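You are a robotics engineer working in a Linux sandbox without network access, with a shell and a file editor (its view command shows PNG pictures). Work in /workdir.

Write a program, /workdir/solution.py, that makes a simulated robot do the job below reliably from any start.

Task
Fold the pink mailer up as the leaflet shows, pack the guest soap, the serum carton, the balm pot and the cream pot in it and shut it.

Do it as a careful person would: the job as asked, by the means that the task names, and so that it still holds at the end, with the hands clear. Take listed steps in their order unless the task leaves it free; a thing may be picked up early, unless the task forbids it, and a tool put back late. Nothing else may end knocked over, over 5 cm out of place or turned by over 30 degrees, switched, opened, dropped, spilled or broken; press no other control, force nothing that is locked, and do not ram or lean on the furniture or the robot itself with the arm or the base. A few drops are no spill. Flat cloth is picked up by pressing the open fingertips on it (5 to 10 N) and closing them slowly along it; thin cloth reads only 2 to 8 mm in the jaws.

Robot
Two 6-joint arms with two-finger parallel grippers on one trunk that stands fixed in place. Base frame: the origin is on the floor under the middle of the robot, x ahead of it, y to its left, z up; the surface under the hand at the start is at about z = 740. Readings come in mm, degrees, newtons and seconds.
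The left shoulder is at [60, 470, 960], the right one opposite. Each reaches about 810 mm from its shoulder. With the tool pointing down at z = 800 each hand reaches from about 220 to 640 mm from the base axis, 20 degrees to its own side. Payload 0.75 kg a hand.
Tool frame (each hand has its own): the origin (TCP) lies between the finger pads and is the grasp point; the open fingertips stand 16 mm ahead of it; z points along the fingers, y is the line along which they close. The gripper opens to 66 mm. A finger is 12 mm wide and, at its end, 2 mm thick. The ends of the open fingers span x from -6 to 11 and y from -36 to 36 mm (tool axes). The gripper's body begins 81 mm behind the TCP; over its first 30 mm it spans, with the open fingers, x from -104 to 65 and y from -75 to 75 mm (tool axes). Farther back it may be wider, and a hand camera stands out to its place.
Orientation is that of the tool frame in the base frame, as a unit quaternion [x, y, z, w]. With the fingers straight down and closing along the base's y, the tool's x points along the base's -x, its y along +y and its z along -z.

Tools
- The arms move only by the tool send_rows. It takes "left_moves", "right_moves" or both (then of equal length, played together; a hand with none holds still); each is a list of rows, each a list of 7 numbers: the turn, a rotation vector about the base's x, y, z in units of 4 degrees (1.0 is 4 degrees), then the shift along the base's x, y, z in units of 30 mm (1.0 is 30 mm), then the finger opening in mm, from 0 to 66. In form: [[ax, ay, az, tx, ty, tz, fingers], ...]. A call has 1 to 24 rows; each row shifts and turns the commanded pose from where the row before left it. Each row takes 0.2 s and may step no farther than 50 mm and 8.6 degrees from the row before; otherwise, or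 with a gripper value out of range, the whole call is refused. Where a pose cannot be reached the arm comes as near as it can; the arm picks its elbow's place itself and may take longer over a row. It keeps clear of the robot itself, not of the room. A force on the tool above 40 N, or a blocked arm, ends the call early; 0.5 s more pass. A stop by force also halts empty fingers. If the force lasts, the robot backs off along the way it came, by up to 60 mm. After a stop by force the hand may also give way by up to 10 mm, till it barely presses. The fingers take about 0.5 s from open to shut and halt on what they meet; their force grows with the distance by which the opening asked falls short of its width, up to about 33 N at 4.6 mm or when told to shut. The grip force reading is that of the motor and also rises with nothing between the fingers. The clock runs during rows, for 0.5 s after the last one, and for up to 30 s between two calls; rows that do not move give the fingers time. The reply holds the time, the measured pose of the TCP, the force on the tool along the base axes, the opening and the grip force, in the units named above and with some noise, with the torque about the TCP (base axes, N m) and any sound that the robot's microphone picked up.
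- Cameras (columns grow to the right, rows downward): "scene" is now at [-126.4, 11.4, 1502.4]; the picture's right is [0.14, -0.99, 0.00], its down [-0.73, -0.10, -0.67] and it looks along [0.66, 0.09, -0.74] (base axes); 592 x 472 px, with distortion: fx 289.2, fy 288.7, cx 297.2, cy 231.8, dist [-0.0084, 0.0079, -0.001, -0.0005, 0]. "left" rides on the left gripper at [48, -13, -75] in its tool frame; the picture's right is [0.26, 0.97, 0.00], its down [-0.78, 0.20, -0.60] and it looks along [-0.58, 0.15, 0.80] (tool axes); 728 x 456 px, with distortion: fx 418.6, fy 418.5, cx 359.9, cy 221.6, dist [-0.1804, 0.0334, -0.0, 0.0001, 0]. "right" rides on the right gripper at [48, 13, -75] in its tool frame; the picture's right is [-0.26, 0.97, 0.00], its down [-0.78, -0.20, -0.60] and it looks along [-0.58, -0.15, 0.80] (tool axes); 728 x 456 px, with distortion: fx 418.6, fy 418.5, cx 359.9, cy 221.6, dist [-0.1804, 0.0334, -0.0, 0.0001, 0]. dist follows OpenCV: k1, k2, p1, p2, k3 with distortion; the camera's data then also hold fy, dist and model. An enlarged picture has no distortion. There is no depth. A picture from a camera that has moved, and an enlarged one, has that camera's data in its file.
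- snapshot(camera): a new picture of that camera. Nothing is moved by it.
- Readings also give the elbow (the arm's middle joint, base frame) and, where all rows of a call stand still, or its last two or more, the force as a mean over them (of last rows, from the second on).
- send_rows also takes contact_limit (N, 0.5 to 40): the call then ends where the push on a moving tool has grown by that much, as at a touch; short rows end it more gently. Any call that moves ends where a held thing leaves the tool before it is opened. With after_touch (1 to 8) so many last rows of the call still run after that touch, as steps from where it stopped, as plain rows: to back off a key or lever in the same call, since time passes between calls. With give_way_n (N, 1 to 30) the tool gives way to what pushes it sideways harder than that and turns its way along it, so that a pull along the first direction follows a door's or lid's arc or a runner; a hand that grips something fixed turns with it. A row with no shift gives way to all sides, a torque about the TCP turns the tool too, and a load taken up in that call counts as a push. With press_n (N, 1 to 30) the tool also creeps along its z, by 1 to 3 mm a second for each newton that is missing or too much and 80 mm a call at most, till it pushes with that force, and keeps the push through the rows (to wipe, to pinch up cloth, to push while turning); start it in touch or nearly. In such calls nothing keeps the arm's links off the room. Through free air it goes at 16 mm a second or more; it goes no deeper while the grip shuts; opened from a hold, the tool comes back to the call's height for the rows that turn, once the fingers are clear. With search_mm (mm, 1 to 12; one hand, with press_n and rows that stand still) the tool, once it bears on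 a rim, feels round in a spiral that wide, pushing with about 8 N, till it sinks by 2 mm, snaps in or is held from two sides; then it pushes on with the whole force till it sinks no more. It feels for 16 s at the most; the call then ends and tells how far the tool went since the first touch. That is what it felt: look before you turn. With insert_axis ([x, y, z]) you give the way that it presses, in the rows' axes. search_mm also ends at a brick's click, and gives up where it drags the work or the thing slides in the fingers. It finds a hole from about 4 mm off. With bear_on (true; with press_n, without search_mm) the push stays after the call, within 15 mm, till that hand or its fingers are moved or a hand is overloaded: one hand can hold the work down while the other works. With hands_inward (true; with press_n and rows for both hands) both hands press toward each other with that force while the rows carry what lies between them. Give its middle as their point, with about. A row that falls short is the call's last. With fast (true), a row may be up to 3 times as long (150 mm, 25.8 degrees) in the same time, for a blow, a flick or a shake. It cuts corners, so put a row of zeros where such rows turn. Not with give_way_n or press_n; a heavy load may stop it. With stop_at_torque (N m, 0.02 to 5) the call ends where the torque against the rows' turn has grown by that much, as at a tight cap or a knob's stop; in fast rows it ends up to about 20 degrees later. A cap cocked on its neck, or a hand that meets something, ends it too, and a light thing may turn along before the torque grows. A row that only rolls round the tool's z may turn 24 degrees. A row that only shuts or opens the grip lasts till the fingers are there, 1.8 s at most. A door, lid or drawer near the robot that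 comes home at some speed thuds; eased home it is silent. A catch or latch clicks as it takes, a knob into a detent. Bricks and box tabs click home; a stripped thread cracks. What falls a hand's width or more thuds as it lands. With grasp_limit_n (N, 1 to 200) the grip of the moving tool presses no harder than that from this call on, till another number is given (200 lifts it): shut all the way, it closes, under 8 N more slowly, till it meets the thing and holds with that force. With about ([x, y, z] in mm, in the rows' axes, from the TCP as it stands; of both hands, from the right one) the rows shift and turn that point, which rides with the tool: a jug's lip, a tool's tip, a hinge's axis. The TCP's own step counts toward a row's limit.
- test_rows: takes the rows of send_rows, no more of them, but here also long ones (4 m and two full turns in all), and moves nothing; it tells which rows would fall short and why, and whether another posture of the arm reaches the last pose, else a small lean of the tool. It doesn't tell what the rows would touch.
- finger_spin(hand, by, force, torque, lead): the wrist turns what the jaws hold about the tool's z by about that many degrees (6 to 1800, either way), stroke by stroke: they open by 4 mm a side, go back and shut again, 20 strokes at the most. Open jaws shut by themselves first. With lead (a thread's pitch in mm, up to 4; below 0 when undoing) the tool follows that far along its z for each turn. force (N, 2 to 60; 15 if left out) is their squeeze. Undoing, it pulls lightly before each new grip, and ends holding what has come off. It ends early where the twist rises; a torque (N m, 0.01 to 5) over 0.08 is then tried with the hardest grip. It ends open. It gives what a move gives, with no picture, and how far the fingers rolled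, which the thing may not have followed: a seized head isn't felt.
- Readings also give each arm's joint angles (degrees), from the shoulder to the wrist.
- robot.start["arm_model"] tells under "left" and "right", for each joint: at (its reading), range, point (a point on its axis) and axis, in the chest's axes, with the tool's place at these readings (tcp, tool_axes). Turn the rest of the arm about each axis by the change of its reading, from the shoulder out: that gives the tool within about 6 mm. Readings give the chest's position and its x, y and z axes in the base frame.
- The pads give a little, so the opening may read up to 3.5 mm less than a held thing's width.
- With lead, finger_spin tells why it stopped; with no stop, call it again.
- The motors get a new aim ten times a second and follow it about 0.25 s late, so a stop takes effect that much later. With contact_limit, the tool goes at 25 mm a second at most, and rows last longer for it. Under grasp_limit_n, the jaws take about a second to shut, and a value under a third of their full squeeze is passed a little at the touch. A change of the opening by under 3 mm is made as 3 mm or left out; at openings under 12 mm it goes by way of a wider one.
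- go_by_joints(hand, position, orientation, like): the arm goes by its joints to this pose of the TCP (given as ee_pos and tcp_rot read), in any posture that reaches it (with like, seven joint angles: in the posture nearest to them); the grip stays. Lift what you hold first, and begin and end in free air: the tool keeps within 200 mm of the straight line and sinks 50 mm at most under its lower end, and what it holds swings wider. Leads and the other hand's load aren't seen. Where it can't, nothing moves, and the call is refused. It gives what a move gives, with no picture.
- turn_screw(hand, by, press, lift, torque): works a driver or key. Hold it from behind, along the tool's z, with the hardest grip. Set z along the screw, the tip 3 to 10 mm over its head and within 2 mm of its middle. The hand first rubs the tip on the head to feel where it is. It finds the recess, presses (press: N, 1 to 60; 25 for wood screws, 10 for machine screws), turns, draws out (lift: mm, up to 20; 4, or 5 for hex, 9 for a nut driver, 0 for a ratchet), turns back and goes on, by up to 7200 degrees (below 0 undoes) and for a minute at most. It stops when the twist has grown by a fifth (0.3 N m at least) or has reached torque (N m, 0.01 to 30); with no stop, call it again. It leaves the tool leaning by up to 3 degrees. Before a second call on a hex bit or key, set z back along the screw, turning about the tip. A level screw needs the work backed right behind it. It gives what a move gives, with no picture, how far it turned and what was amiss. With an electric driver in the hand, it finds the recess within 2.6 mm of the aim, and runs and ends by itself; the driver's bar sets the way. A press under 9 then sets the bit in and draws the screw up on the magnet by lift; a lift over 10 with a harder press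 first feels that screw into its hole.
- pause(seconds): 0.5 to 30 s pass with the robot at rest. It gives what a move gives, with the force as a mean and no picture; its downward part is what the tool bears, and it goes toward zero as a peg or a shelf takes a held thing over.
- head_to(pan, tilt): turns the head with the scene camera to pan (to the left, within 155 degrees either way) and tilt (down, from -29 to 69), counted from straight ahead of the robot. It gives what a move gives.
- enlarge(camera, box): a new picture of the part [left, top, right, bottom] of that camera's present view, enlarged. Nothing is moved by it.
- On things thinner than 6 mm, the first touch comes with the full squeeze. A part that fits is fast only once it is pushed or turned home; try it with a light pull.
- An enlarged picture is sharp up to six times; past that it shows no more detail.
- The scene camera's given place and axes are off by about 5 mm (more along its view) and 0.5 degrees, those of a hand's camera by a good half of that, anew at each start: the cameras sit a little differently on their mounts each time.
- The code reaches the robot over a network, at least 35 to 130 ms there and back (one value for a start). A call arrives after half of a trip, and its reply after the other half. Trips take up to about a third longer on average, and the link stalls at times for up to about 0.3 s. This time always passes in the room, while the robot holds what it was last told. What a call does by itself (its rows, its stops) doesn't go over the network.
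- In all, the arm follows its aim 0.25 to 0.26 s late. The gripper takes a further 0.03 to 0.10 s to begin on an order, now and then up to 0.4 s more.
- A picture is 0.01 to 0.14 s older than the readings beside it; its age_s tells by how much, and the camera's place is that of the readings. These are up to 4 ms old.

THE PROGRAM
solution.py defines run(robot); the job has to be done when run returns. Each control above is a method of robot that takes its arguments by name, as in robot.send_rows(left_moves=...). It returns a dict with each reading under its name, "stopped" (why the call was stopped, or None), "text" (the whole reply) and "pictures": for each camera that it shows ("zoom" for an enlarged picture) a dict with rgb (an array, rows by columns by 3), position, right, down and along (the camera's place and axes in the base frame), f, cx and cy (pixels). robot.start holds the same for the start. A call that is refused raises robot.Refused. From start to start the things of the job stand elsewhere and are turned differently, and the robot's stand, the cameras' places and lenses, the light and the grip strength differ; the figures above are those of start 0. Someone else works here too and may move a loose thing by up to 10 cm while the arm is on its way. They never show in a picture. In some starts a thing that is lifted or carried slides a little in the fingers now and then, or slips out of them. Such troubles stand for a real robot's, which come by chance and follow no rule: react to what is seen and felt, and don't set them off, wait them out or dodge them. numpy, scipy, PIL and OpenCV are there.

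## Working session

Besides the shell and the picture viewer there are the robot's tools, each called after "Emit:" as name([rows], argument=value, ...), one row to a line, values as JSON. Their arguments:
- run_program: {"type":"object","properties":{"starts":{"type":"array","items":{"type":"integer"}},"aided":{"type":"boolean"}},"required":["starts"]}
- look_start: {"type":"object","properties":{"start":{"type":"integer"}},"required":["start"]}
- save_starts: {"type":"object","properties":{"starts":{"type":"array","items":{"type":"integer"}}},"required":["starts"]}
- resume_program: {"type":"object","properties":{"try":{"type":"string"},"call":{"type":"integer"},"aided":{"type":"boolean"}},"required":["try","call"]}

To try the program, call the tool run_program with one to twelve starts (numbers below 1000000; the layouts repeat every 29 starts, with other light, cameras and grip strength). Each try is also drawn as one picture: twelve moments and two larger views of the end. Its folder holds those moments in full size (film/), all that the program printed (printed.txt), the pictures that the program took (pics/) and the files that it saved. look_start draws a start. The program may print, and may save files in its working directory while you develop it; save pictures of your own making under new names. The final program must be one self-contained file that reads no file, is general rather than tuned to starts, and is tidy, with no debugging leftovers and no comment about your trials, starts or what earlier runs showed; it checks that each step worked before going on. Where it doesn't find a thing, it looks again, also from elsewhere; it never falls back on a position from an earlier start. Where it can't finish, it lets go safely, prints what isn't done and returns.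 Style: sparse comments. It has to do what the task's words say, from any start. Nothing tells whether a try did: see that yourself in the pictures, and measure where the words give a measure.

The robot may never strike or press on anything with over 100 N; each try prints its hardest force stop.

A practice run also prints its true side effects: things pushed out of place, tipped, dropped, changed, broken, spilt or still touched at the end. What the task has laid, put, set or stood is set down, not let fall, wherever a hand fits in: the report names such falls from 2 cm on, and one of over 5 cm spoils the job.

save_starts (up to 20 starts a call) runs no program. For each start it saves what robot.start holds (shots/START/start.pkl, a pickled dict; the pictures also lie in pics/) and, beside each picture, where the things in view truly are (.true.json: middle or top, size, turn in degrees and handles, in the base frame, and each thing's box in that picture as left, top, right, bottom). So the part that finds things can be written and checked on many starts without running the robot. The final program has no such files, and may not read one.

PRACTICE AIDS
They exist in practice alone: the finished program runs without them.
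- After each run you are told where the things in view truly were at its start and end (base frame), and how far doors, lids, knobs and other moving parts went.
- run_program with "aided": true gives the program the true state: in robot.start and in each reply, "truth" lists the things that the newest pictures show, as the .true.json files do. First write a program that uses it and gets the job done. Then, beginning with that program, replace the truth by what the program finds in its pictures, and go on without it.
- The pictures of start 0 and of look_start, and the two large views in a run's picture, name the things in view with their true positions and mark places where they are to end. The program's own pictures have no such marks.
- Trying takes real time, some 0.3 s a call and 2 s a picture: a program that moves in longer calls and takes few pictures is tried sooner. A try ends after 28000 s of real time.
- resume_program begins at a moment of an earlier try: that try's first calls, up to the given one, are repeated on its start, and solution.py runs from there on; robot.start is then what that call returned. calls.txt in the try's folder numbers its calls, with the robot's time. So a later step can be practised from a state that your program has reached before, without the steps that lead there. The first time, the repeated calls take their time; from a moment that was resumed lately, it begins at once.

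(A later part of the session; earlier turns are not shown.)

```bash
cd /workdir/dev && cat a_geo.py b_motion.py c_model.py
```

```text
import numpy as np
import cv2
from scipy.optimize import least_squares
from scipy.spatial.transform import Rotation

TABLE = 740.0
SIDE = {'left': 1, 'right': -1}
DOWN = np.array([[-1., 0, 0], [0, 1, 0], [0, 0, -1]])
UP = np.array([0., 0, 1])


class Failed(Exception):
    pass


def vec(*v):
    return np.array(v, float)


def unit(v):
    return np.asarray(v, float) / np.linalg.norm(v)


def sind(a):
    return np.sin(np.radians(a))


def cosd(a):
    return np.cos(np.radians(a))


def atand(y, x):
    return np.degrees(np.arctan2(y, x))


def wrap(a, period=360):
    return (a + period / 2) % period - period / 2


def rv(v):
    return cv2.Rodrigues(np.radians(np.asarray(v, float)))[0]


def logr(R):
    return np.degrees(Rotation.from_matrix(R).as_rotvec())


def rx(a):
    c, s = cosd(a), sind(a)
    return np.array([[1, 0, 0], [0, c, -s], [0, s, c]])


def ry(a):
    c, s = cosd(a), sind(a)
    return np.array([[c, 0, s], [0, 1, 0], [-s, 0, c]])


def rz(a):
    c, s = cosd(a), sind(a)
    return np.array([[c, -s, 0], [s, c, 0], [0, 0, 1]])


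def aim(z, y):
    """Tool axes with the fingers along z, closing as nearly along y as they can."""
    z = unit(z)
    y = unit(np.asarray(y, float) - z * np.dot(y, z))
    return np.stack([np.cross(y, z), y, z], 1)


# ---------------------------------------------------------------- kinematics

LIMITS = np.array([[-175, 175], [-104, 70], [2, 178], [-175, 175], [-105, 126], [-175, 175]], float)
UPPER, FORE, HAND, CRANK = 305.85, 300.0, 199.7, 11.227


def shoulder(side):
    return vec(60, 470 * SIDE[side], 960)


def chain(side, q):
    """TCP, tool axes, and a point and the direction of each joint's axis."""
    S, R1 = shoulder(side), rz(q[0])
    R2 = R1 @ ry(q[1])
    R3 = R2 @ ry(q[2])
    R4 = R3 @ rz(q[3])
    R = R4 @ ry(q[4]) @ rz(q[5])
    E = S + R2 @ vec(59.55, 0, 300)
    W = E + FORE * R3[:, 2]
    return (W + HAND * R[:, 2], R, np.array([S, S, E, W, W, W]),
            np.array([UP, R1[:, 1], R1[:, 1], R3[:, 2], R4[:, 1], R[:, 2]]))


def fk(side, q):
    return chain(side, q)[:2]


def postures(side, p, R):
    W = p - HAND * R[:, 2] - shoulder(side)
    d = np.linalg.norm(W)
    if not 60 < d < UPPER + FORE - 1:
        return []
    q1 = atand(W[1], W[0])
    lift = np.degrees(np.arccos((UPPER ** 2 + d * d - FORE ** 2) / (2 * UPPER * d)))
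    q2 = atand(np.hypot(W[0], W[1]), W[2]) - lift - CRANK
    q3 = np.degrees(np.arccos((d * d - UPPER ** 2 - FORE ** 2) / (2 * UPPER * FORE))) + CRANK
    M = (rz(q1) @ ry(q2 + q3)).T @ R
    q5 = np.degrees(np.arccos(np.clip(M[2, 2], -1, 1)))
    return [vec(q1, q2, q3, atand(s * M[1, 2], s * M[0, 2]), s * q5, atand(s * M[2, 1], -s * M[2, 0]))
            for s in (1, -1)]


def slack(q):
    return np.minimum(q - LIMITS[:, 0], LIMITS[:, 1] - q).min()


def ik(side, p, R, like=None):
    found = postures(side, p, R)
    if not found:
        return None
    if like is None:
        return found[0]
    return min((like + wrap(q - like) for q in found), key=lambda q: np.abs(q - like).sum())


def gravity(side, q):
    p, R, P, A = chain(side, q)
    S, E, W = P[0], P[2], P[3]
    centres = np.array([S + .68 * (E - S), E + .35 * (W - E), E + .83 * (W - E), W + 45 * R[:, 2],
                        p + R @ vec(-22, 0, -105)])
    carried = np.triu(np.ones((6, 6)))[:, 1:] * vec(.83, .30, .37, .12, .59)
    arm = carried @ centres - carried.sum(1)[:, None] * P
    return 9.81e-3 * (A[:, 1] * arm[:, 0] - A[:, 0] * arm[:, 1])


# ---------------------------------------------------------------- motion

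STIFFNESS = vec(1.3, 4.6, 3.96, 1.2, 1.7, 1e3)
PLAY = vec(.29, 0, 0, .08, .09, .3)
PLAY_PER_LOAD = vec(.13, .105, .145, .35, .25, 0)
SAG = vec(0, -.18, -.18, -.7, -.45, 0)


class Pose:
    """A true pose of the TCP, the finger opening and the force that the tool is to exert."""

    def __init__(self, p, R, gap=0.0, force=(0, 0, 0)):
        self.p, self.R, self.gap, self.force = np.array(p, float), R, gap, np.array(force, float)

    def but(self, shift=(0, 0, 0), gap=None, force=None):
        return Pose(self.p + shift, self.R, self.gap if gap is None else gap,
                    self.force if force is None else force)

    def toward(self, other, t):
        return Pose(self.p + t * (other.p - self.p), rv(t * logr(other.R @ self.R.T)) @ self.R,
                    self.gap + t * (other.gap - self.gap), self.force + t * (other.force - self.force))


class Arm:
    """Turns true poses into rows, allowing for the joints' offsets, sag, play and give."""

    def __init__(self, side, reply):
        self.side = side
        self.offset, self.mount = np.zeros(6), np.zeros(6)
        self.read(reply)
        self.resync()

    def read(self, reply):
        s = self.side
        self.read_pose = (vec(*reply[s + '_ee_pos']), Rotation.from_quat(reply[s + '_tcp_rot']).as_matrix())
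        q = np.delete(reply[s + '_joint angles'], 2) * vec(-SIDE[s], 1, 1, -SIDE[s], 1, -SIDE[s])
        fine = ik(s, *self.read_pose, like=q)
        self.q = fine if fine is not None and np.abs(fine - q).max() < 1 else q
        self.gap = reply[s + '_finger_gap']
        self.felt = vec(*reply[s + '_ft_force'])

    def resync(self, command=None):
        self.command = command or self.read_pose
        self.goal = Pose(*self.pose(), gap=float(np.clip(self.gap, 0, 66)))
        self.want, self.target = self.q.copy(), self.q.copy()
        self.way, self.bias = np.zeros(6), np.zeros(6)

    def pose(self):
        return fk(self.side, self.q + self.offset)

    def miss(self):
        return self.pose()[0] - self.goal.p

    def row(self, goal):
        q = ik(self.side, goal.p, goal.R, like=self.target + self.offset)
        if q is None or slack(q - self.offset) < 0:
            raise Failed('the %s arm cannot reach %s' % (self.side, goal.p.round()))
        _, _, P, A = chain(self.side, q)
        moved, self.target = q - self.offset - self.target, q - self.offset
        weight, push = gravity(self.side, q), np.cross(A, goal.p - P) @ goal.force / 1000
        want = self.target + push / STIFFNESS
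        strained = want - self.want - moved
        self.way = np.clip(self.way + np.where(np.abs(moved) > .05, moved, moved + strained) / .04, -1, 1)
        self.want = want
        play = PLAY + PLAY_PER_LOAD * np.abs(weight - push)
        p, R = fk(self.side, want + self.bias + SAG * weight + play * self.way)
        shift, turn = p - self.command[0], logr(R @ self.command[1].T)
        part = min(1, 49 / (np.linalg.norm(shift) + 1e-9), 8.5 / (np.linalg.norm(turn) + 1e-9))
        self.command = (self.command[0] + part * shift, rv(part * turn) @ self.command[1])
        self.goal = goal
        return [*(part * turn / 4), *(part * shift / 30), float(np.clip(goal.gap, 0, 66))]

    def learn(self, gain=.3):
        """The robot's commanded pose drifts; a rest in free air shows where to."""
        (p, R), (p0, R0) = self.read_pose, fk(self.side, self.target + self.bias)
        self.command = (self.command[0] + gain * (p - p0), rv(gain * logr(R @ R0.T)) @ self.command[1])

    def trim(self):
        short = self.target - self.q
        self.bias += short * np.where(short * self.way > 0, .9, .4)
        self.want = self.want - short * (np.abs(short) > .06)


class Body:
    def __init__(self, robot):
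        self.robot = robot
        self.reply = robot.start
        self.arms = {s: Arm(s, robot.start) for s in SIDE}

    def call(self, name, **args):
        reply = getattr(self.robot, name)(**args)
        if 'left_ee_pos' in reply:
            self.reply = reply
            for arm in self.arms.values():
                arm.read(reply)
        return reply

    def look(self, camera, box=None):
        if box is None:
            return self.call('snapshot', camera=camera)['pictures'][camera]
        return self.call('enlarge', camera=camera, box=[int(b) for b in box])['pictures']['zoom']

    def play(self, tracks, **options):
        """Sends dense poses, one to a row."""
        count = max(len(t) for t in tracks.values())
        for first in range(0, count, 24):
            rows = {s + '_moves': [self.arms[s].row(t[min(i, len(t) - 1)])
                                   for i in range(first, min(count, first + 24))] for s, t in tracks.items()}
            reply = self.call('send_rows', **rows, **options)
            if reply['stopped'] or 'out of reach' in reply['text']:
                for s in tracks:
                    self.arms[s].resync()
                raise Failed(reply['stopped'] or [l for l in reply['text'].split('\n') if 'out of reach' in l][0])

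    def go(self, paths, step=25, turn=6, rest=0, **options):
        """Straight lines through the poses; the hands keep time with each other."""
        paths = {s: [self.arms[s].goal] + (p if isinstance(p, list) else [p]) for s, p in paths.items()}
        tracks = {s: [] for s in paths}
        for i in range(1, max(len(p) for p in paths.values())):
            legs = {s: (p[min(i - 1, len(p) - 1)], p[min(i, len(p) - 1)]) for s, p in paths.items()}
            n = max(max(1, np.linalg.norm(b.p - a.p) / step, np.linalg.norm(logr(b.R @ a.R.T)) / turn,
                        np.linalg.norm(b.force - a.force) / 5) for a, b in legs.values())
            n = int(np.ceil(n - 1e-6))
            for s, (a, b) in legs.items():
                tracks[s] += [a.toward(b, (k + 1) / n) for k in range(n)]
        self.play({s: t + t[-1:] * rest for s, t in tracks.items()}, **options)

    def swing(self, goals):
        """Joint by joint through free air."""
        ends = {s: (self.arms[s].target + self.arms[s].offset, ik(s, g.p, g.R)) for s, g in goals.items()}
        if any(b is None for a, b in ends.values()):
            raise Failed('a place is out of reach')
        n = 1
        while True:
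            tracks = {s: [Pose(*fk(s, a + (b - a) * k / n), goals[s].gap) for k in range(n + 1)]
                      for s, (a, b) in ends.items()}
            if all(np.linalg.norm(v.p - u.p) < 36 and np.linalg.norm(logr(v.R @ u.R.T)) < 7.5
                   for t in tracks.values() for u, v in zip(t, t[1:])):
                break
            n += 1 + n // 8
        for s in goals:
            self.arms[s].bias[:] = 0
        self.play({s: t[1:] + t[-1:] for s, t in tracks.items()})
        for s in goals:
            self.arms[s].learn()

    def settle(self, *sides, within=1.1, tries=3):
        """Trims out what the hands still miss in free air."""
        for _ in range(tries):
            off = [self.arms[s] for s in sides if np.linalg.norm(self.arms[s].miss()) > within]
            if not off:
                break
            for arm in off:
                arm.trim()
            self.play({arm.side: [arm.goal] * 2 for arm in off})

    def home(self, side, pose):
        """Goes there by an absolute command, so that the commanded pose is known from now on."""
        self.call('go_by_joints', hand=side, position=pose.p.tolist(),
                  orientation=Rotation.from_matrix(pose.R).as_quat().tolist())
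        self.arms[side].resync((pose.p, pose.R))


# ---------------------------------------------------------------- the mailer
# Its frame: origin under the middle of the base, x along it to the right, y to the back.

CARD = 2.8


def mirrored(half):
    return half + [(-x, y) for x, y in half[::-1]]


def panels():
    """name: (parent, a point of the crease, the way out from it, outline), all in the flat blank."""
    ear = [(90, 60.1), (138.8, 60.1), (142.5, 63.8), (142.5, 96.6), (117.7, 110.5), (90, 112.2)]
    found = {
        'base': (None, (0, 0), (0, 1), mirrored([(93.3, -56.5), (93.3, 56.5)])),
        'front': ('base', (0, -56.5), (0, -1),
                  mirrored([(90, -56.5), (90, -114.3), (11, -114.3), (9.5, -108.8), (5.5, -104.8), (.1, -103.3)])),
        'back': ('base', (0, 56.5), (0, 1), mirrored([(90, 56.5), (90, 114.7)])),
        'lid': ('back', (0, 114.7), (0, 1), mirrored([(82.3, 114.7), (82.3, 223.9)])),
        'tuck': ('lid', (0, 223.9), (0, 1),
                 mirrored([(77.4, 223.9), (77.4, 254), (75.7, 262.3), (70.6, 269.7), (64, 274), (55.5, 275.8)]))}
    for side, k in SIDE.items():
        for name, parent, crease, outline in (
                ('front ear', 'front', 90, [(x, -y) for x, y in ear]),
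                ('back ear', 'back', 90, ear),
                ('outer', 'base', 93.3, [(93.3, -57.8), (151.4, -57.8), (151.4, 57.8), (93.3, 57.8)]),
                ('top', side + ' outer', 151.4, [(151.4, -53.9), (158.2, -53.6), (158.2, 53.6), (151.4, 53.9)]),
                ('inner', side + ' top', 158.2, [(158.2, -53.6), (214.4, -50.6), (214.4, 50.6), (158.2, 53.6)]),
                ('wing', 'lid', 82.3, [(82.3, 117.8), (90.2, 119), (98.5, 122.9), (107, 129.5), (115, 138.4),
                                       (123, 149.7), (131, 163.5), (131, 200.1), (82.3, 217.2)])):
            found[side + ' ' + name] = (parent, (-k * crease, 0), (-k, 0), [(-k * x, y) for x, y in outline])
    return found


PANELS = panels()


def fold(angles):
    """For each panel, the turn and shift that take it from the flat blank to its place."""
    frames = {}
    for name, (parent, crease, out, _) in PANELS.items():
        if parent is None:
            frames[name] = (np.eye(3), np.zeros(3))
            continue
        R0, t0 = frames[parent]
        R, c = rv(angles.get(name, 0) * vec(out[1], -out[0], 0)), vec(*crease, CARD / 2)
        frames[name] = (R0 @ R, t0 + R0 @ (c - R @ c))
    return frames


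def frame(place):
    return rz(place[2]), vec(place[0], place[1], TABLE)


def tool(lean, camera):
    """Tool axes. lean: degrees by which the hand leans toward x and y; camera: bearing of the camera's side."""
    z = -rv(vec(-lean[1], lean[0], 0)) @ UP
    return aim(z, np.cross(z, vec(cosd(camera), sind(camera), 0)))


def tip_pose(place, p, R, gap=0.0, finger=0, force=(0, 0, 0)):
    """The pose that puts a fingertip (-1, 1: by the tool's y; 0: between them) at p of the mailer's frame."""
    M, origin = frame(place)
    return Pose(origin + M @ (vec(*p) - R @ vec(0, finger * (gap / 2 + .5), 16.5)), M @ R, gap, M @ vec(*force))
```

```bash
cd /workdir/dev && cat m_job.py z_dev.py e14.py dry.py mk.sh r.sh
```

```text
# ---------------------------------------------------------------- the job

OTHER = {'left': 'right', 'right': 'left'}
WORK = vec(385, -110, -120)
SQUARE = vec(360, -135, -90)
CREASE = 280.0
FINGERS = np.array([(u * (5.5 + .325 * d), v * np.interp(d, (0, 16, 36, 51, 66), (2, 7.5, 17, 23, 26)), -d)
                    for d in range(0, 67, 2) for u in (-1, 1) for v in (-1, 1)])


def natural(side, P):
    """Tool axes for a fingertip at P: upright, or leaning back as far as the reach needs."""
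    back = unit((shoulder(side) - P)[:2])
    for lean in range(0, 41, 2):
        R = tool(lean * back, atand(back[1], back[0]))
        if np.linalg.norm(P - (HAND + 16.5) * R[:, 2] - shoulder(side)) < 565:
            return R


def steps(first, last, step):
    return np.linspace(first, last, int(abs(last - first) / step) + 2)[1:]


def kept(angle):
    """The bend that a crease keeps from a fold to this angle."""
    return .58 * (angle - 13)


class Job:
    def __init__(self, body, place):
        self.body, self.place = body, np.array(place, float)
        self.angles = {name: 0.0 for name in PANELS}

    def tip(self, p, R, gap=0.0, finger=0, force=(0, 0, 0)):
        return tip_pose(self.place, p, R, gap, finger, force)

    def goal(self, side):
        return self.body.arms[side].goal

    def rise(self, *sides, by=60, gap=None):
        """Takes the load off and lifts the hands straight up."""
        free = {s: self.goal(s).but(force=(0, 0, 0)) for s in sides}
        self.body.go({s: [g, g.but((0, 0, by), gap)] for s, g in free.items()})

    def travel(self, poses, height=110):
        """Takes the hands up, across and to straight above the poses."""
        def raised(p):
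            return p.but(max(0, TABLE + height - p.p[2]) * UP, force=0 * UP)
        low = {s: raised(self.goal(s)) for s in poses if self.goal(s).p[2] < TABLE + height - 5}
        if low:
            self.body.go(low)
        self.body.swing({s: raised(p) for s, p in poses.items()})

    def bear(self, poses, force):
        """Brings shut fingertips down on the card and presses with them; tells how much higher they found it."""
        self.travel(poses)
        self.body.go({s: p.but((0, 0, 8)) for s, p in poses.items()}, rest=1)
        self.body.settle(*poses, within=2)
        self.body.go({s: [p, p.but(force=-14 * UP)] for s, p in poses.items()}, step=3, rest=1)
        found = {s: self.body.arms[s].miss()[2] * UP for s in poses}
        self.body.go({s: [p.but(found[s], force=-f * UP) for f in (14, force)] for s, p in poses.items()}, rest=1)
        return found

    def grip_poses(self, grips, place):
        M, origin = frame(place)
        poses = {}
        for side, (x, y, *axes) in grips.items():
            P = origin + M @ vec(x, y, CARD)
            R = M @ axes[0] if axes else natural(side, P)
            if R is None or P[0] < 262:
                return None
            poses[side] = Pose(P - 16.5 * R[:, 2], R)
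        return poses

    def slide(self, grips, target, force=20):
        count = int(max(np.linalg.norm((target - self.place)[:2]) / 10, abs(target - self.place)[2] / 3, 3))
        stages = [self.grip_poses(grips, p) for p in np.linspace(self.place, target, count + 1)]
        found = self.bear(stages[0], force)
        paths = {}
        for s in grips:
            track = [step[s].but(found[s]) for step in stages]
            paths[s] = [b.but(force=.4 * force * unit(b.p - a.p) - force * UP) for a, b in zip(track, track[1:])]
            paths[s] += [paths[s][-1], track[-1].but(force=-force * UP)]
        self.body.go(paths)
        self.rise(*grips, by=80)
        self.place = target.copy()

    def arrange(self, target, within):
        """Slides the flat blank to where both hands can work on it."""
        both = {'left': (-130, -15), 'right': (125, 20)}
        for _ in range(5):
            off = target - self.place
            if np.hypot(off[0], off[1]) < within and abs(off[2]) < within / 3:
                return
            shift = vec(off[0], off[1] - 10, 0)
            part = next((t for t in np.linspace(0, 1, 6) if self.grip_poses(both, self.place + t * shift)), 1)
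            if part > 0:
                self.slide({'right': (45, 25)}, self.place + min(1, part + .2) * shift)
            else:
                self.slide(both, target)
            self.locate()
        raise Failed('the blank does not slide into place')

    def on(self, panel, x, y, off=0.0, **angles):
        """A point of a panel, off its middle plane toward the inside, and the panel's axes."""
        R, t = fold({**self.angles, **{k.replace('_', ' '): v for k, v in angles.items()}})[panel]
        return R @ vec(x, y, CARD / 2 + off) + t, R

    def hold(self, side, x, y, lean, camera):
        self.bear({side: self.tip((x, y, CARD), tool(lean, camera))}, 21)

    def brace(self, side, force):
        """The holding hand's pose, pushing back against a force of the other hand."""
        held = self.goal(side)
        return held.but(force=held.force[2] * UP - .6 * force * vec(1, 1, 0))

    def lifter(self, panel, along, camera, lean=(0, 0), skew=0.0):
        """A maker of poses for the open finger that works from outside on a wall, by angle and distance from its crease."""
        out = vec(*PANELS[panel][2], 0)
        axis = np.abs(np.cross(UP, out))
        hinge = vec(*PANELS[panel][1], CARD / 2) + along * axis

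        def at(angle, r, tilt, push=0, lift=0, down=0, deep=0, gap=62, finger=1):
            R = rv(tilt * np.cross(UP, out)) @ tool(lean, camera)
            way, inward = cosd(angle) * out + sind(angle) * UP, cosd(angle) * UP - sind(angle) * out
            return self.tip(hinge + r * way - CARD / 2 * inward + deep * R[:, 2], R, gap,
                            finger * np.sign(R[:, 1] @ out), lift * inward - push * unit(way + skew * axis) - down * UP)
        return at

    def flick(self, side, at, r, push, angles):
        """Sets a fingertip against a flat edge and lifts it by friction, far enough for the crease to keep a bend."""
        body, other = self.body, OTHER[side]
        self.travel({side: at(0, r + 4, 4)})
        body.go({side: at(0, r + 4, 4, deep=-7)}, rest=1)
        body.settle(side)
        body.go({side: [at(0, r + 4, 4), at(0, r + 4, 4, down=2), at(0, r - 1, 4, 2, down=3)]}, step=3)
        last = at(0, r - 1, 4, push, down=3)
        body.go({side: last, other: self.brace(other, last.force)}, rest=1)
        off = body.arms[side].miss() * vec(1, 1, 0)
        self.locate('hooked')
        body.play({side: [at(a, r - 1, 4 + a / 4, push, min(a / 15, 1) * CREASE / r).but(off) for a in angles]})
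        self.locate('carried')
        top = angles[-1]
        body.go({side: [at(top, r + 3, 4 + top / 4), at(top, r + 12, 4 + top / 4, deep=-40)],
                 other: self.brace(other, 0 * UP)})

    def sweep(self, side, arc, firm=False):
        """Follows an arc while the other hand holds against it; if firm, pushes on till the end is reached."""
        body, other = self.body, OTHER[side]
        body.play({side: arc + arc[-1:], other: [self.brace(other, p.force) for p in arc]})
        for _ in range(3 * firm):
            last = self.goal(side)
            way = unit(last.force)
            short = -body.arms[side].miss() @ way
            if short < 1 or np.linalg.norm(last.force) > 24:
                break
            body.go({side: last.but(force=last.force + min(short, 6) * way)}, rest=1)

    def scoop(self, side, at, edge, start, top, tilt, deep, gap, step):
        """Gets the finger under a raised edge; gives the poses that take the panel on to top degrees."""
        below = min(deep, (edge * sind(start) - 1) / cosd(tilt(start)))
        before = at(start, edge + 10, tilt(start), deep=below - 3, gap=gap)
        self.travel({side: before})
        self.body.go({side: before}, rest=1)
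        self.body.settle(side, within=2)

        def pose(a, load):
            lift = np.clip(load, 0, 1) * CREASE / (edge - deep / 2)
            if a + tilt(a) < 90:
                return at(a, edge, tilt(a), lift=lift, deep=min(deep, below + edge * sind(a - start) / 2), gap=gap)
            return at(a, edge - deep, tilt(a), lift=lift, gap=gap)

        self.body.go({side: pose(start, 0)}, step=6)
        return [pose(a, (a - start) / 12) for a in steps(start, top, step)]

    def fold_front(self, top):
        at = self.lifter('front', -36, 0)
        self.sweep('left', self.scoop('left', at, 57.8, self.angles['front'], top, lambda a: 25, 18, 32, 8), True)
        rest = kept(top) - 8
        self.sweep('left', [at(a, 40, 25, lift=min(7, (a - rest) / 6), gap=32) for a in steps(top, rest, 12)])
        self.rise('left')

    def fold_back(self, top):
        """Takes the wall over by the tuck, then slides down the lid and presses on the wall itself."""
        start = self.angles['back'] + .7 * self.angles['lid']
        self.sweep('right', self.scoop('right', self.lifter('back', -10, 0, (24, 0)), 219, start, 130,
                                       lambda a: np.interp(a, (0, 40, 100, 130), (16, 30, 35, 55)), 24, 50, 6))
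        self.locate('130', 220, (0, 40, 70))
        slide = []
        for r in steps(195, 48, 14):
            at = self.lifter('back', np.interp(r, (48, 195), (-45, -10)), 0, (np.interp(r, (48, 195), (8, 24)), 0))
            slide.append(at(130, r, np.interp(r, (48, 160), (22, 55)), lift=CREASE / r,
                            gap=np.interp(r, (110, 170), (0, 50))))
        self.sweep('right', slide)
        self.locate('slid', 220, (0, 40, 70))
        self.sweep('right', [at(a, 48, 22, lift=np.interp(a, (138, 160), (6, 14)), gap=0) for a in steps(130, top, 5)], True)
        self.locate('top', 220, (0, 40, 70))
        self.sweep('right', [at(a, 48, np.interp(a, (80, 130), (38, 22)), lift=np.interp(a, (85, 140), (0, 6)),
                                gap=np.interp(a, (100, 150), (50, 0)), finger=-1)
                             for a in steps(top, 80, 8)])
        self.body.go({'right': self.goal('right').but(frame(self.place)[0] @ vec(45, 30, 15))})

    def against(self, panel, x, y, R, force, **angles):
        """The pose of the shut fingers, with their tip over x, y of a panel, that pushes on its outside."""
        P, A = self.on(panel, x, y, -CARD / 2, **angles)
        outline = np.array(PANELS[panel][3], np.float32)
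        ahead = max(w for u, v, w in FINGERS @ R.T @ A if cv2.pointPolygonTest(outline, (x + u, y + v), False) >= 0)
        return self.tip(P - ahead * A[:, 2], R, force=force * A[:, 2])

    def fold_ear(self, side, wall, top):
        name, k, start = '%s %s ear' % (side, wall), SIDE[side], self.angles['%s %s ear' % (side, wall)]

        def pose(a, load):
            if wall == 'front':
                r, y, lean = 33, -96, (-k * np.interp(a, (90, 160), (0, 15)), np.interp(a, (0, 60), (0, -8)))
            else:
                r, y = 34, 90
                lean = (-k * np.interp(a, (20, 90, 160), (45, 40, 22)), np.interp(a, (20, 90), (0, -26)))
            load = np.clip(load, 0, 1)
            give = {wall: self.angles[wall] + 5 * load * cosd(a)}
            return self.against(name, -k * (90 + r), y, tool(lean, 90 - 90 * k), load * 90 / r, **give, **{name: a})

        first = pose(start - 18, 0)
        away = first.but(-60 * first.R[:, 2])
        self.travel({side: away})
        self.body.go({side: [away, first]}, rest=1)
        self.sweep(side, [pose(a, (a - start) / 15) for a in steps(start - 18, top, 11)], True)
        self.locate('top', 130, (-k * 70, 0, 40))
        self.sweep(side, [pose(a, (a - 85) / 50) for a in steps(top, 72, 14)])
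        self.body.go({side: self.goal(side).but(-60 * self.goal(side).R[:, 2])})

import pickle, os, glob
np.set_printoptions(precision=2, suppress=True, linewidth=170)
_out=open('out.txt','a')
def note(*a): print(*a,file=_out,flush=True)
_call=Body.call; CALLS=[0]; LOG=[]
def _logged(self,name,**k):
    r=_call(self,name,**k); CALLS[0]+=1; return r
Body.call=_logged
def checkpoint(body,tag,**extra):
    pickle.dump(dict(arms={s:{**{k:v for k,v in a.__dict__.items() if k!='lens'},'goal':a.goal.__dict__} for s,a in body.arms.items()},calls=CALLS[0],**extra),open(f'ck_{tag}.pkl','wb')); note('== checkpoint',tag,'call',CALLS[0])
def restore(robot,run,tag):
    d=pickle.load(open(glob.glob(f'/workdir/runs/{run}*/ck_{tag}.pkl')[0],'rb'))
    body=Body.__new__(Body); body.robot=robot; body.reply=robot.start; body.arms={}
    for s,v in d['arms'].items():
        a=Arm.__new__(Arm); a.__dict__.update(v); a.goal=Pose(**v['goal']); body.arms[s]=a
    CALLS[0]=d['calls']; return body,d
def thing(r,name):
    for t in r.get('truth') or []:
        if t['name']==name: return t
def angles(r):
    o=[f"{t['name'][12:].replace('left ','L').replace('right ','R').replace(' wall','').replace(' ','')}={t['now']:.{int(abs(t['now'])<5)}f}" for t in r.get('truth') or [] if 'now' in t and abs(t['now'])>=0.5]
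    m=thing(r,'pink mailer')
    return ' '.join(o)+(f" | {m['centre']} {m['yaw']} t{m['tilt']}" if m else '')
SC=[]
def peek(body,place,tag,radius=150,at=(0,0,30)):
    if not SC: SC.append(View(body.look('scene')))
    r=body.call('enlarge',camera='scene',box=[int(v) for v in SC[0].box(vec(place[0],place[1],TABLE)+rz(place[2])@vec(*at),radius)])
    M=rz(place[2])
    note(CALLS[0],tag,angles(r),*[f"{s[0]}: miss{(a.miss()@M).round(1)} F{(a.felt@M).round(0)} g{a.gap:.0f}" for s,a in body.arms.items() if a.pose()[0][2]<980])
    im=r['pictures']['zoom']['rgb'][:,:,::-1].copy(); os.makedirs('v',exist_ok=True); cv2.imwrite(f'v/{CALLS[0]:03d}_{tag.replace(" ","_")}.png',im)
    return r
def begin(robot):
    body=Body(robot); m=thing(robot.start,'pink mailer')
    for s in SIDE: body.home(s,PARK[s])
    place=calibrate(body,vec(m['centre'][0],m['centre'][1],m['yaw']))
    checkpoint(body,'cal',place=place); return body,place
def hpeek(body,place,side,tag,P=None,radius=25):
    a=body.arms[side]; M=rz(place[2]); O=vec(place[0],place[1],TABLE)
    if P is None: r=body.call('snapshot',camera=side); im=r['pictures'][side]['rgb']
    else:
        if not hasattr(a,'lens'): a.lens=View(body.look(side)); a.lens.rel=((a.lens.t-a.read_pose[0])@a.read_pose[1],a.read_pose[1].T@a.lens.R)
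        a.lens.t,a.lens.R=a.lens.rel
        r=body.call('enlarge',camera=side,box=[int(v) for v in a.lens.box(vec(*P),radius)]); im=r['pictures']['zoom']['rgb']
    p,R=a.pose()
    note(CALLS[0],tag,angles(r),f"P{((p+R@vec(*(P if P is not None else (0,0,16.5)))-O)@M).round(1)} miss{(a.miss()@M).round(1)} F{(a.felt@M).round(0)} g{a.gap:.1f}")
    os.makedirs('v',exist_ok=True); cv2.imwrite(f'v/{CALLS[0]:03d}_{tag.replace(" ","_")}.png',im[:,:,::-1].copy())
    return r
def short(n): return n[12:].replace('wall top','top').replace(' wall','').replace('lid wing','wing').replace(' flap','')
def true_place(r,angles=None):
    m=thing(r,'pink mailer')
    if not m: return None
    A=dict(angles or {}); T={short(t['name']):t for t in r['truth'] if 'now' in t}; A.update({n:t['now'] for n,t in T.items()})
    F=fold(A); P=[(0,0)]; Q=[m['centre'][:2]]
    for n,t in T.items():
        o=np.array(PANELS[n][3]); c=vec(*(o.min(0)+o.max(0))/2,1.4); P.append((F[n][0]@c+F[n][1])[:2]); Q.append(t['centre'][:2])
    P,Q=np.array(P),np.array(Q)
    if len(P)<4: return vec(*m['centre'][:2],m['yaw'])
    return least_squares(lambda x:(x[:2]+P@rz(x[2])[:2,:2].T-Q).ravel(),vec(*m['centre'][:2],m['yaw']),loss='cauchy',f_scale=.6).x
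def _locate(self,tag='loc',radius=190,at=(0,20,40)):
    r=peek(self.body,self.place,tag,radius,at)
    for t in r.get('truth') or []:
        if 'now' in t: self.angles[short(t['name'])]=t['now']
    p=true_place(r,self.angles)
    if p is not None: self.place=p+getattr(self,'delta',0)
    return r
Job.locate=_locate
def ck(job,tag): checkpoint(job.body,tag,place=job.place,job={k:v for k,v in job.__dict__.items() if k not in('body','scene')})
def rejob(robot,run,tag):
    body,d=restore(robot,run,tag); job=Job(body,d['place']); job.__dict__.update(d.get('job',{})); return job

def prepare(robot):
    body=Body(robot); job=Job(body,true_place(robot.start))
    for s in SIDE: body.home(s,PARK[s])
    job.locate('start'); job.arrange(WORK,25); body.swing(PARK); job.locate()
    p=calibrate(body,job.place); job.delta=p-job.place; job.place=p; note('delta',job.delta); job.arrange(WORK,7); body.swing(PARK); job.locate(); ck(job,'work'); return job
def torques(body,side):
    a=body.arms[side]; p,R,P,A=chain(side,a.q); T=np.cross(A,p-P)@a.felt/1000+A@vec(*body.reply[side+'_torque'])
    qc=ik(side,*a.command,like=a.q); w=gravity(side,a.q); push=np.cross(A,p-P)@a.goal.force/1000
    note('    tau',-T[:5].round(2),'e',(qc-a.q)[:5].round(2),'push',push[:5].round(2),'way',a.way[:5].round(0),'dq',(a.q-getattr(a,'last',a.q))[:5].round(1)); a.last=a.q.copy()

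def look(job,tag,*panels):
    """truth of given panels by narrow zooms"""
    r=job.locate(tag)
    for n in panels:
        if not any('now' in t and short(t['name'])==n for t in r['truth']):
            o=np.array(PANELS[n][3]); c=job.on(n,*(o.min(0)+o.max(0))/2)[0]
            r2=job.body.call('enlarge',camera='scene',box=[int(v) for v in SC[0].box(frame(job.place)[1]+rz(job.place[2])@c,45)])
            for t in r2.get('truth') or []:
                if 'now' in t: job.angles[short(t['name'])]=t['now']
    note('     ',{n:job.angles[n] for n in panels})
DRY={'le':{'left front ear':90,'left back ear':90,'front':85,'back':87},'re':{'right front ear':90,'right back ear':90}}
def run(robot):
    job=rejob(robot,'043','b2'); body=job.body; L=job.locate; A=job.angles
    job.rise('left'); body.go({'right':job.goal('right').but(frame(job.place)[0]@vec(170,10,20))})
    job.slide({'left':(-128,-5,tool((-10,-16),90)),'right':(128,-5,tool((10,-16),90))},SQUARE); look(job,'turned','front','back'); ck(job,'square')
    for side,k in SIDE.items():
        job.hold(OTHER[side],k*50,0,(k*25,-13),90); L('held')
        for wall in('back','front'): job.fold_ear(side,wall,163); look(job,side[0]+'e',side+' '+wall+' ear',wall)
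        job.rise(OTHER[side],by=90); ck(job,side+'ears')
# offline: plays solution.py with an ideal robot; reports reach, joint slack, plate, hand-hand and hand-panel distances
import sys,os,types
from off import handpts,cloud,panelpts,cKDTree
os.chdir('/workdir/tmp')
G={'__name__':'sol'}; exec(compile(open('/workdir/solution.py').read(),'solution.py','exec'),G); globals().update({k:v for k,v in G.items() if k[0]!='_'})
S={}; JOB=[]
def low(k,v,tag=''):
    if k not in S or v<S[k][0]: S[k]=(v,tag)
def play(self,tracks,**o):
    n=max(len(t) for t in tracks.values())
    for i in range(n):
        for s,t in tracks.items(): a=self.arms[s]; a.row(t[min(i,len(t)-1)]); a.q=a.target.copy(); a.gap=a.goal.gap
        for s,t in tracks.items():
            if JOB: JOB[0].angles.update(getattr(t[min(i,len(t)-1)],'fold',{}))
        C={s:cloud(s,a.goal)[1] for s,a in self.arms.items()}; A={s:np.vstack(list(c.values())) for s,c in C.items()}
        for s in tracks:
            a=self.arms[s]; low(s[0]+'W',604-np.linalg.norm(a.goal.p-HAND*a.goal.R[:,2]-shoulder(s))); low(s[0]+'slack',slack(a.q),str(np.minimum(a.q-LIMITS[:,0],LIMITS[:,1]-a.q).argmin()+1)); low(s[0]+'q5',abs(a.q[4]))
            low(s[0]+'plate',np.hypot(np.maximum(A[s][:,0]-170,0),np.maximum(A[s][:,2]-850,0)).min())
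            low(s[0]+'table',min(v[:,2].min() for k,v in C[s].items() if k!='finger')-TABLE)
            if JOB and PAN:
                key=(tuple(JOB[0].place),tuple(JOB[0].angles.values()))
                if PAN[0]!=key: PAN[:]=[key,{n:cKDTree(P) for n,P in panelpts(JOB[0].place,JOB[0].angles,5).items()}]
                for nme,T in PAN[1].items():
                    for k,v in C[s].items():
                        if k!='finger' or (T.data[:,2].max()>755 and ('-f' in sys.argv or SW)): low(f'{s[0]}.{k}/{nme}',T.query(v,distance_upper_bound=12)[0].min()+8,where(a) if '-w' in sys.argv else '')
        if np.linalg.norm(self.arms['left'].goal.p-self.arms['right'].goal.p)<450: low('hands',*min((cKDTree(u).query(v)[0].min(),k+'-'+j+(where(self.arms[list(tracks)[0]]) if JOB else '') if '-w' in sys.argv else '') for k,u in C['left'].items() for j,v in C['right'].items()))
PAN=[None]; SW=[]
_sw=Body.swing
def sw(self,g): SW.append(1); _sw(self,g); SW.clear()
Body.swing=sw
def where(a):
    M,O=frame(JOB[0].place); return str(((a.goal.p+16.5*a.goal.R[:,2]-O)@M).round().astype(int)).replace(' ',',')+str([int(v) for v in JOB[0].angles.values() if v>10])
def report(tag):
    print(tag,'|',' '.join(f"{k}={v-(8 if '/' in k else 0):.0f}{'#'+t if t else ''}" for k,(v,t) in S.items() if v<(18 if '/' in k else 25))); S.clear()
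def loc(self,tag='loc',*a,**k): JOB[:]=[self]; report(tag); return {}
Body.play=play; Arm.learn=lambda *a:None; Job.locate=loc; Body.call=lambda *a,**k:{}
G['look']=lambda job,tag,*p:(job.angles.update({k:v for k,v in G.get('DRY',{}).get(tag,{}).items()}),job.locate(tag))
G['hpeek']=G['peek']=G['note']=G['ck']=G['checkpoint']=lambda *a,**k:None
_lf=Job.lifter
def lf(self,panel,*a,**k):
    at=_lf(self,panel,*a,**k); JOB[:]=[self]
    def f(angle,*a,**k):
        p=at(angle,*a,**k)
        if len(a)>3 or 'lift' in k: p.fold={panel:angle}
        return p
    return f
Job.lifter=lf
_ag=Job.against
def ag(self,panel,x,y,R,force,*a,**k):
    p=_ag(self,panel,x,y,R,force,*a,**k); JOB[:]=[self]
    if force>0: p.fold={n:v for n,v in k.items() if n in PANELS}
    return p
Job.against=ag
try: G['run'](types.SimpleNamespace(start={}))
except Failed as e:
    import traceback; report('FAILED '+str(e)); print([f'{f.name}:{f.lineno}' for f in traceback.extract_tb(e.__traceback__)][1:])
report('end')
#!/bin/bash
cd /workdir/dev; cat [a-y]_*.py z_dev.py $1 > ../solution.py; python3 -m py_compile ../solution.py
#!/bin/bash
# last run's log (mailer line trimmed) and a montage
d=$(ls -d /workdir/runs/* | tail -1); n=$(basename $d | cut -c1-3); echo $d
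cut -c1-${W:-230} $d/out.txt | sed "s/\.0,/,/g; s/, 74[12]\.0\]/]/; s/\.0 t0//; s/  */ /g; s/\. / /g; ${S:-}"; grep -v '^  ' $d/printed.txt | tail -n 2 | cut -c1-250
[ -n "$1" ] && cd /workdir && python3 dev/mont.py $n "$@" 2>&1 | tail -1
```

```bash
cd /workdir/dev && cat d_vis.py e_cal.py off.py e13.py e12.py
```

```text
# ---------------------------------------------------------------- seeing


BLANK_EDGES = [
    [(0, -103.3), (5.5, -104.8), (9.5, -108.8), (11, -114.3), (90, -114.3), (90.3, -112.2), (117.7, -110.5),
     (142.5, -96.6), (142.5, -63.8), (138.8, -60.1)],
    [(152.1, -53.9), (214.4, -50.6), (214.4, -41)], [(214.4, -18.5), (214.4, 18.5)],
    [(214.4, 41), (214.4, 50.6), (152.1, 53.9)],
    [(138.8, 60.1), (142.5, 63.8), (142.5, 96.6), (117.7, 110.5), (90.3, 112.2)],
    [(90.2, 119), (98.5, 122.9), (107, 129.5), (115, 138.4), (123, 149.7), (131, 163.5), (131, 200.1),
     (82.7, 217.2), (82.5, 223.9), (77.4, 224), (77.4, 254), (75.7, 262.3), (70.6, 269.7), (64, 274),
     (55.5, 275.8), (0, 275.8)],
    [(84.5, 17.7), (84.5, 41.7)], [(89.4, 41.7), (89.4, 17.7)],
    [(84.5, -41.7), (84.5, -17.7)], [(89.4, -17.7), (89.4, -41.7)]]


def blank_outline(step=4):
    points, normals = [], []
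    for line in BLANK_EDGES:
        for a, b in zip(np.array(line, float), np.array(line[1:], float)):
            length = np.linalg.norm(b - a)
            if length < 6:
                continue
            n, d = int(max(1, (length - 3) // step)), (b - a) / length
            for t in (np.arange(n) + .5) / n:
                p = a + d * (1.5 + t * (length - 3))
                for s in (1, -1):
                    points.append([s * p[0], p[1], CARD])
                    normals.append([s * d[1], -d[0], 0])
    return np.array(points), np.array(normals)


def sample(image, uv):
    u = uv.reshape(len(uv), -1, 2).astype(np.float32)
    got = cv2.remap(image, u[..., 0], u[..., 1], cv2.INTER_LINEAR, borderMode=cv2.BORDER_REPLICATE)
    return got.reshape(uv.shape[:-1] + image.shape[2:])


class View:
    """A picture with its lens and the pose of its camera."""

    def __init__(self, picture):
        self.rgb = np.asarray(picture['rgb'])
        self.size = vec(*self.rgb.shape[1::-1])
        self.focal = vec(picture['f'], picture.get('fy', picture['f']))
        self.centre = vec(picture['cx'], picture['cy'])
        self.dist = None if picture.get('dist') is None else np.array(picture['dist'], float)
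        self.t = vec(*picture['position'])
        self.R = Rotation.from_matrix(np.stack([picture[k] for k in ('right', 'down', 'along')], 1)).as_matrix()
        self.given = (self.t, self.R)

    def project(self, P, t=None, R=None):
        V = (P - (self.t if t is None else t)) @ (self.R if R is None else R)
        xy = V[..., :2] / np.maximum(V[..., 2:], 5)
        if self.dist is not None:
            k1, k2, p1, p2, k3 = self.dist
            x, y = xy[..., 0], xy[..., 1]
            r = np.minimum(x * x + y * y, 2.5)
            s = 1 + r * (k1 + r * (k2 + r * k3))
            xy = np.stack([x * s + 2 * p1 * x * y + p2 * (r + 2 * x * x),
                           y * s + p1 * (r + 2 * y * y) + 2 * p2 * x * y], -1)
        return self.centre + self.focal * xy

    def inside(self, uv, margin=4):
        return np.all((uv > margin) & (uv < self.size - 1 - margin), -1)

    def box(self, P, radius):
        """The part of the picture that shows a ball round P."""
        half = min(radius * self.focal[0] / ((P - self.t) @ self.R[:, 2]), self.size[1] / 2) * self.size / self.size[1]
        low = np.clip(self.project(P) - half, 0, self.size - 2 * half)
        return [*low, *(low + 2 * half)]


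def pink_and_blue(rgb):
    r, g, b = np.moveaxis(cv2.GaussianBlur(rgb.astype(np.float32), (0, 0), .8), 2, 0)
    pink = (r - g > .045 * r) & (b - g > .015 * r) & (r > .82 * b) & (r > 90) & (g > .55 * r)
    blue = (b - r > .17 * b) & (g > r) & (b > g) & (b > 80)
    return pink, blue


def fit_blank(view, t, R):
    """The camera's pose in the frame of the flat blank, from a guess of it."""
    P, N = blank_outline()
    slot = (np.abs(P[:, 0]) < 90) & (np.abs(P[:, 1]) < 45)
    pink, blue = pink_and_blue(view.rgb)
    kind = cv2.GaussianBlur(pink.astype(np.float32) - blue, (0, 0), 1)
    red = view.rgb[..., 0].astype(np.float32)

    def pixels(x, Q):
        return view.project(Q, t + x[3:], R @ rv(x[:3]))

    x = np.zeros(6)
    for reach in (70, 45, 25, 14, 8, 4, 3, 3):
        uv = pixels(x, P)
        n = (pixels(x, P + np.cross(UP, N) * .5) - uv)[:, ::-1] * [1, -1]
        n /= np.linalg.norm(n, axis=1)[:, None] + 1e-9
        n *= np.sign(((pixels(x, P + N * .5) - uv) * n).sum(1))[:, None]
        if reach > 4:
            s = np.arange(-reach - 4, reach + 5.)
            v = sample(kind, uv[:, None] + s[:, None] * n[:, None])
            g, s = v[:, :-8] - v[:, 8:], s[4:-4]
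            g = (g > 1.3) * (g - .3 * np.abs(s) / reach)
            w = (g > 0) & (np.abs(s - s[g.argmax(1), None]) < 5)
            ok = (g.max(1) > 0) & ~slot
        else:
            s = np.arange(-reach, reach + .01, .25)
            v = sample(red, uv[:, None] + s[:, None] * n[:, None])
            g, s = v[:, :-4] - v[:, 4:], s[2:-2]
            w = np.maximum(g - .6 * g.max(1)[:, None], 0) * (np.abs(s - s[g.argmax(1), None]) < 1.7)
            beyond = np.where(slot, sample(red, uv + 7 * n) > 70, sample(kind, uv + 7 * n) < -.3)
            ok = (g.max(1) > 6) & (sample(kind, uv - 3 * n) > .5) & beyond
        ok &= view.inside(uv)
        if ok.sum() < 30:
            return None
        edge = (uv + ((w * s).sum(1) / (w.sum(1) + 1e-6))[:, None] * n)[ok]
        prior = vec(.1, .1, .1, .03, .03, .03) * (reach if reach > 4 else .3)
        fit = least_squares(lambda y: np.r_[((pixels(y, P[ok]) - edge) * n[ok]).sum(1), y * prior], x,
                            loss='cauchy', f_scale=max(.4, reach / 6), max_nfev=12)
        x = fit.x
    good = (np.abs(fit.fun[:-6]) < .8).sum()
    if good < 70 or good < .7 * ok.sum():
        return None
    return t + x[3:], R @ rv(x[:3]), fit.jac.T @ fit.jac


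def hand_camera(side, q, offset, mount, given):
    """True pose of a hand's camera from its given pose."""
    (p0, R0), (p1, R1) = fk(side, q), fk(side, q + offset)
    turn = R1 @ R0.T
    return p1 + turn @ (given[0] - p0) + R1 @ mount[:3], turn @ given[1] @ rv(mount[3:])


def fit_arms(shots, guess):
    """Joint offsets and camera mounts of both arms and the blank's x, y and yaw, from views of the blank."""
    spread = np.tile(vec(1.5, .3, .4, 3, 1.5, 3, 3, 3, 3, .3, .3, .3), 2)
    first = {'left': 0, 'right': 12}

    def misfit(x):
        origin, M = vec(x[24], x[25], TABLE), rz(x[26])
        out = [x[:24] / spread]
        for side, q, given, (t, R, weight) in shots:
            k = first[side]
            tc, Rc = hand_camera(side, q, x[k:k + 6], x[k + 6:k + 12], given)
            out.append(weight @ np.r_[logr(R.T @ M.T @ Rc), (tc - origin) @ M - t])
        return np.concatenate(out)

    floor = np.diag(vec(.06, .06, .06, .35, .35, .35) ** 2)
    shots = [(s, q, g, (t, R, np.linalg.cholesky(np.linalg.inv(.25 * np.linalg.inv(info) + floor)).T))
             for s, q, g, (t, R, info) in shots]
    fit = least_squares(misfit, np.r_[np.zeros(24), guess], loss='soft_l1', f_scale=2)
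    return {s: fit.x[k:k + 12] for s, k in first.items()}, fit.x[24:], np.sqrt(np.mean(fit.fun[24:] ** 2))


HAND_POINTS = np.array([[0, 35, 16], [0, -35, 16], [-110, 22, -90], [-110, -22, -90], [-85, 0, -135], [66, 13, -85],
                        [66, -13, -85], [20, 75, -75], [-20, 75, -75], [20, -75, -75], [-20, -75, -75],
                        [0, 30, -200], [0, -30, -200]], float)
PARK = {s: Pose(vec(330, 450 * k, 1060), DOWN, 66) for s, k in SIDE.items()}


def survey_poses(side, place):
    """Varied postures whose camera shows the blank."""
    M, origin, k = rz(place[2]), vec(place[0], place[1], TABLE), SIDE[side]
    eye, sight = vec(49, -13 * k, -75), unit([-.45, .13 * k, .9])
    rng, found = np.random.default_rng(0), []
    for _ in range(6000):
        R = rz(rng.uniform(-180, 180)) @ ry(rng.uniform(0, 55)) @ rz(rng.uniform(-180, 180)) @ DOWN
        if (R @ sight)[2] > -.7:
            continue
        p = origin + M @ vec(0, 35, 0) - R @ (sight * rng.uniform(280, 350) + eye)
        q, B = ik(side, p, R), p + HAND_POINTS @ R.T
        if q is None or slack(q) < 12 or q[4] < 25 or abs(q[3]) > 70 or abs(q[5]) > 130 or B[:, 2].min() < 860:
            continue
        if np.any((B[:, 0] < 220) & (B[:, 2] < 900)) or np.any((B[:, 0] > 430) & (B[:, 1] > 20) & (B[:, 2] < 1050)):
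            continue
        found.append((q, Pose(p, R, 66)))
        if len(found) == 150:
            break
    Q = np.array([q for q, _ in found]) * vec(1, 1, 1, 1.5, 1.5, .7)
    chosen = [int(np.linalg.norm(Q - Q.mean(0), axis=1).argmin())]
    while len(chosen) < min(6, len(found)):
        chosen.append(int(np.linalg.norm(Q[:, None] - Q[chosen], axis=2).min(1).argmax()))
    return [found[i][1] for i in sorted(chosen, key=lambda i: Q[i, 5] * k)]


def calibrate(body, place):
    shots = []
    for side, arm in body.arms.items():
        for pose in survey_poses(side, place):
            body.swing({side: pose})
            view = View(body.look(side))
            M, origin = rz(place[2]), vec(place[0], place[1], TABLE)
            fit = fit_blank(view, (view.t - origin) @ M, M.T @ view.R)
            if fit is not None:
                shots.append((side, arm.q.copy(), view.given, fit))
        body.swing({side: PARK[side]})
    errors, place, rms = fit_arms(shots, place)
    for side, arm in body.arms.items():
        arm.offset, arm.mount = errors[side][:6], errors[side][6:]
        arm.goal = Pose(*fk(side, arm.target + arm.offset), 66)
    note('cal', len(shots), rms, errors, place)
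    return place
# offline design checks
import glob
for f in sorted(glob.glob('/workdir/dev/[a-y]_*.py')): exec(open(f).read())
from scipy.spatial import cKDTree
np.set_printoptions(precision=1,suppress=True,linewidth=170)
def boxpts(x,y,z,st=7):
    g=[np.linspace(a,b,max(2,int(abs(b-a)/st)+1)) for a,b in (x,y,z)]
    P=np.stack(np.meshgrid(*g,indexing='ij'),-1); m=np.ones(P.shape[:3],bool); m[1:-1,1:-1,1:-1]=False
    return P[m]
def handpts(side,gap):
    parts={}
    F=[]
    for z in np.arange(16,-73,-4.):
        o=np.interp(-z,[-16,0,20,35,50,73],[2,7.5,17,23,26,26]); i=np.interp(-z,[-16,0,20,72],[0,.5,3,7]); w=np.interp(-z,[-16,50,73],[5.5,27,20])
        for s in(1,-1): F+=[[x,s*(gap/2+y),z] for x in np.linspace(-w,w,5) for y in (i,o)]
    parts['finger']=np.array(F)
    parts['rail']=boxpts((-20,20),(-75,75),(-73,-97)); parts['motor']=boxpts((-32,32),(-35,35),(-97,-215))
    parts['d405']=np.vstack([boxpts((-110,-62),(-22,22),(-87,-133)),boxpts((-62,-20),(-15,15),(-100,-125))])
    c=-13*SIDE[side]; parts['cube']=boxpts((25,66),(c-12,c+12),(-76,-98))
    return parts
def cloud(side,pose):
    parts={k:pose.p+v@pose.R.T for k,v in handpts(side,pose.gap).items()}
    q=ik(side,pose.p,pose.R)
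    if q is not None:
        _,_,P,A=chain(side,q); E,W=P[2],P[3]; a=unit(np.cross(A[3],UP)); b=np.cross(A[3],a)
        parts['fore']=np.array([W+(E-W)*t+28*(cosd(u)*a+sind(u)*b) for t in np.linspace(0,1,30) for u in range(0,360,45)])
    return q,parts
def panelpts(place,angles,st=3):
    M,O=frame(place); out={}
    for n,(R,t) in fold(angles).items():
        poly=np.array(PANELS[n][3],np.float32); lo,hi=poly.min(0),poly.max(0)
        G=[(x,y,1.4) for x in np.linspace(lo[0],hi[0],int((hi[0]-lo[0])/st)+2) for y in np.linspace(lo[1],hi[1],int((hi[1]-lo[1])/st)+2) if cv2.pointPolygonTest(poly,(float(x),float(y)),True)>-.2]
        out[n]=O+(np.array(G)@R.T+t)@M.T
    return out
def check(tag,poses,place=None,angles=None,near=8):
    msg=[];C={}
    for s,p in poses.items():
        q,parts=cloud(s,p); C[s]=parts; allp=np.vstack(list(parts.values()))
        W=np.linalg.norm(p.p-HAND*p.R[:,2]-shoulder(s))
        plate=np.hypot(np.maximum(allp[:,0]-170,0),np.maximum(allp[:,2]-850,0)).min()
        low=min(v[:,2].min() for k,v in parts.items() if k!='finger')-TABLE
        msg.append(f"{s[0]}: W{W:.0f} q{None if q is None else q[3:].round(0)} plate{plate:.0f}"+(f" low{low:.0f}" if low<40 else ''))
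        if angles is not None:
            for n,P in panelpts(place,angles).items():
                T=cKDTree(P)
                for k,v in parts.items():
                    d=T.query(v)[0].min()-1.4
                    if d<near: msg.append(f"{k}/{n}:{d:.0f}")
    if len(C)==2:
        best=min((cKDTree(a).query(b)[0].min(),k,l) for k,a in C['left'].items() for l,b in C['right'].items())
        msg.append(f"hands {best[0]:.0f} {best[1]}/{best[2]}")
    print(tag,'|',' '.join(msg))
DRY={'ff':{'front':9},'front':{'front':87,'left front ear':-34,'right front ear':-34},'b1':{'back':64,'lid':4},'b2':{'back':87,'lid':0}}
def run(robot):
    job=rejob(robot,'041','front'); body=job.body; L=job.locate; A=job.angles
    job.hold('left',-142,-15,(-36,-10),190); look(job,'held','back','lid')
    job.fold_back(157); look(job,'b2','back','lid','front','left back ear'); ck(job,'b2')
def run(robot):
    job=rejob(robot,'034','hook'); body=job.body; a=body.arms['left']
    at=job.hooker((-22,-56.5),(0,-1),180); f=-np.sign(tool((0,0),180)[1,1])
    def H(t): hpeek(body,job.place,'left',t,(0,f*a.gap/2,16.5),10); torques(body,'left')
    note(gravity('left',a.q)); torques(body,'left')
    P=12; last,held=at(0,57,4,P,3),job.goal('right')
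    body.go({'left':last,'right':held.but(force=held.force[2]*UP-.6*last.force*vec(1,1,0))},rest=1); H('P')
    off=a.miss()*vec(1,1,0)
    for x in ((2,4,8),(12,),(16,),(20,),(26,),(33,),(40,)):
        body.play({'left':[at(k,57,4+k/4,P,lift=min(k/4,3.5)).but(off) for k in x]}); H('a%.1f'%x[-1])
```

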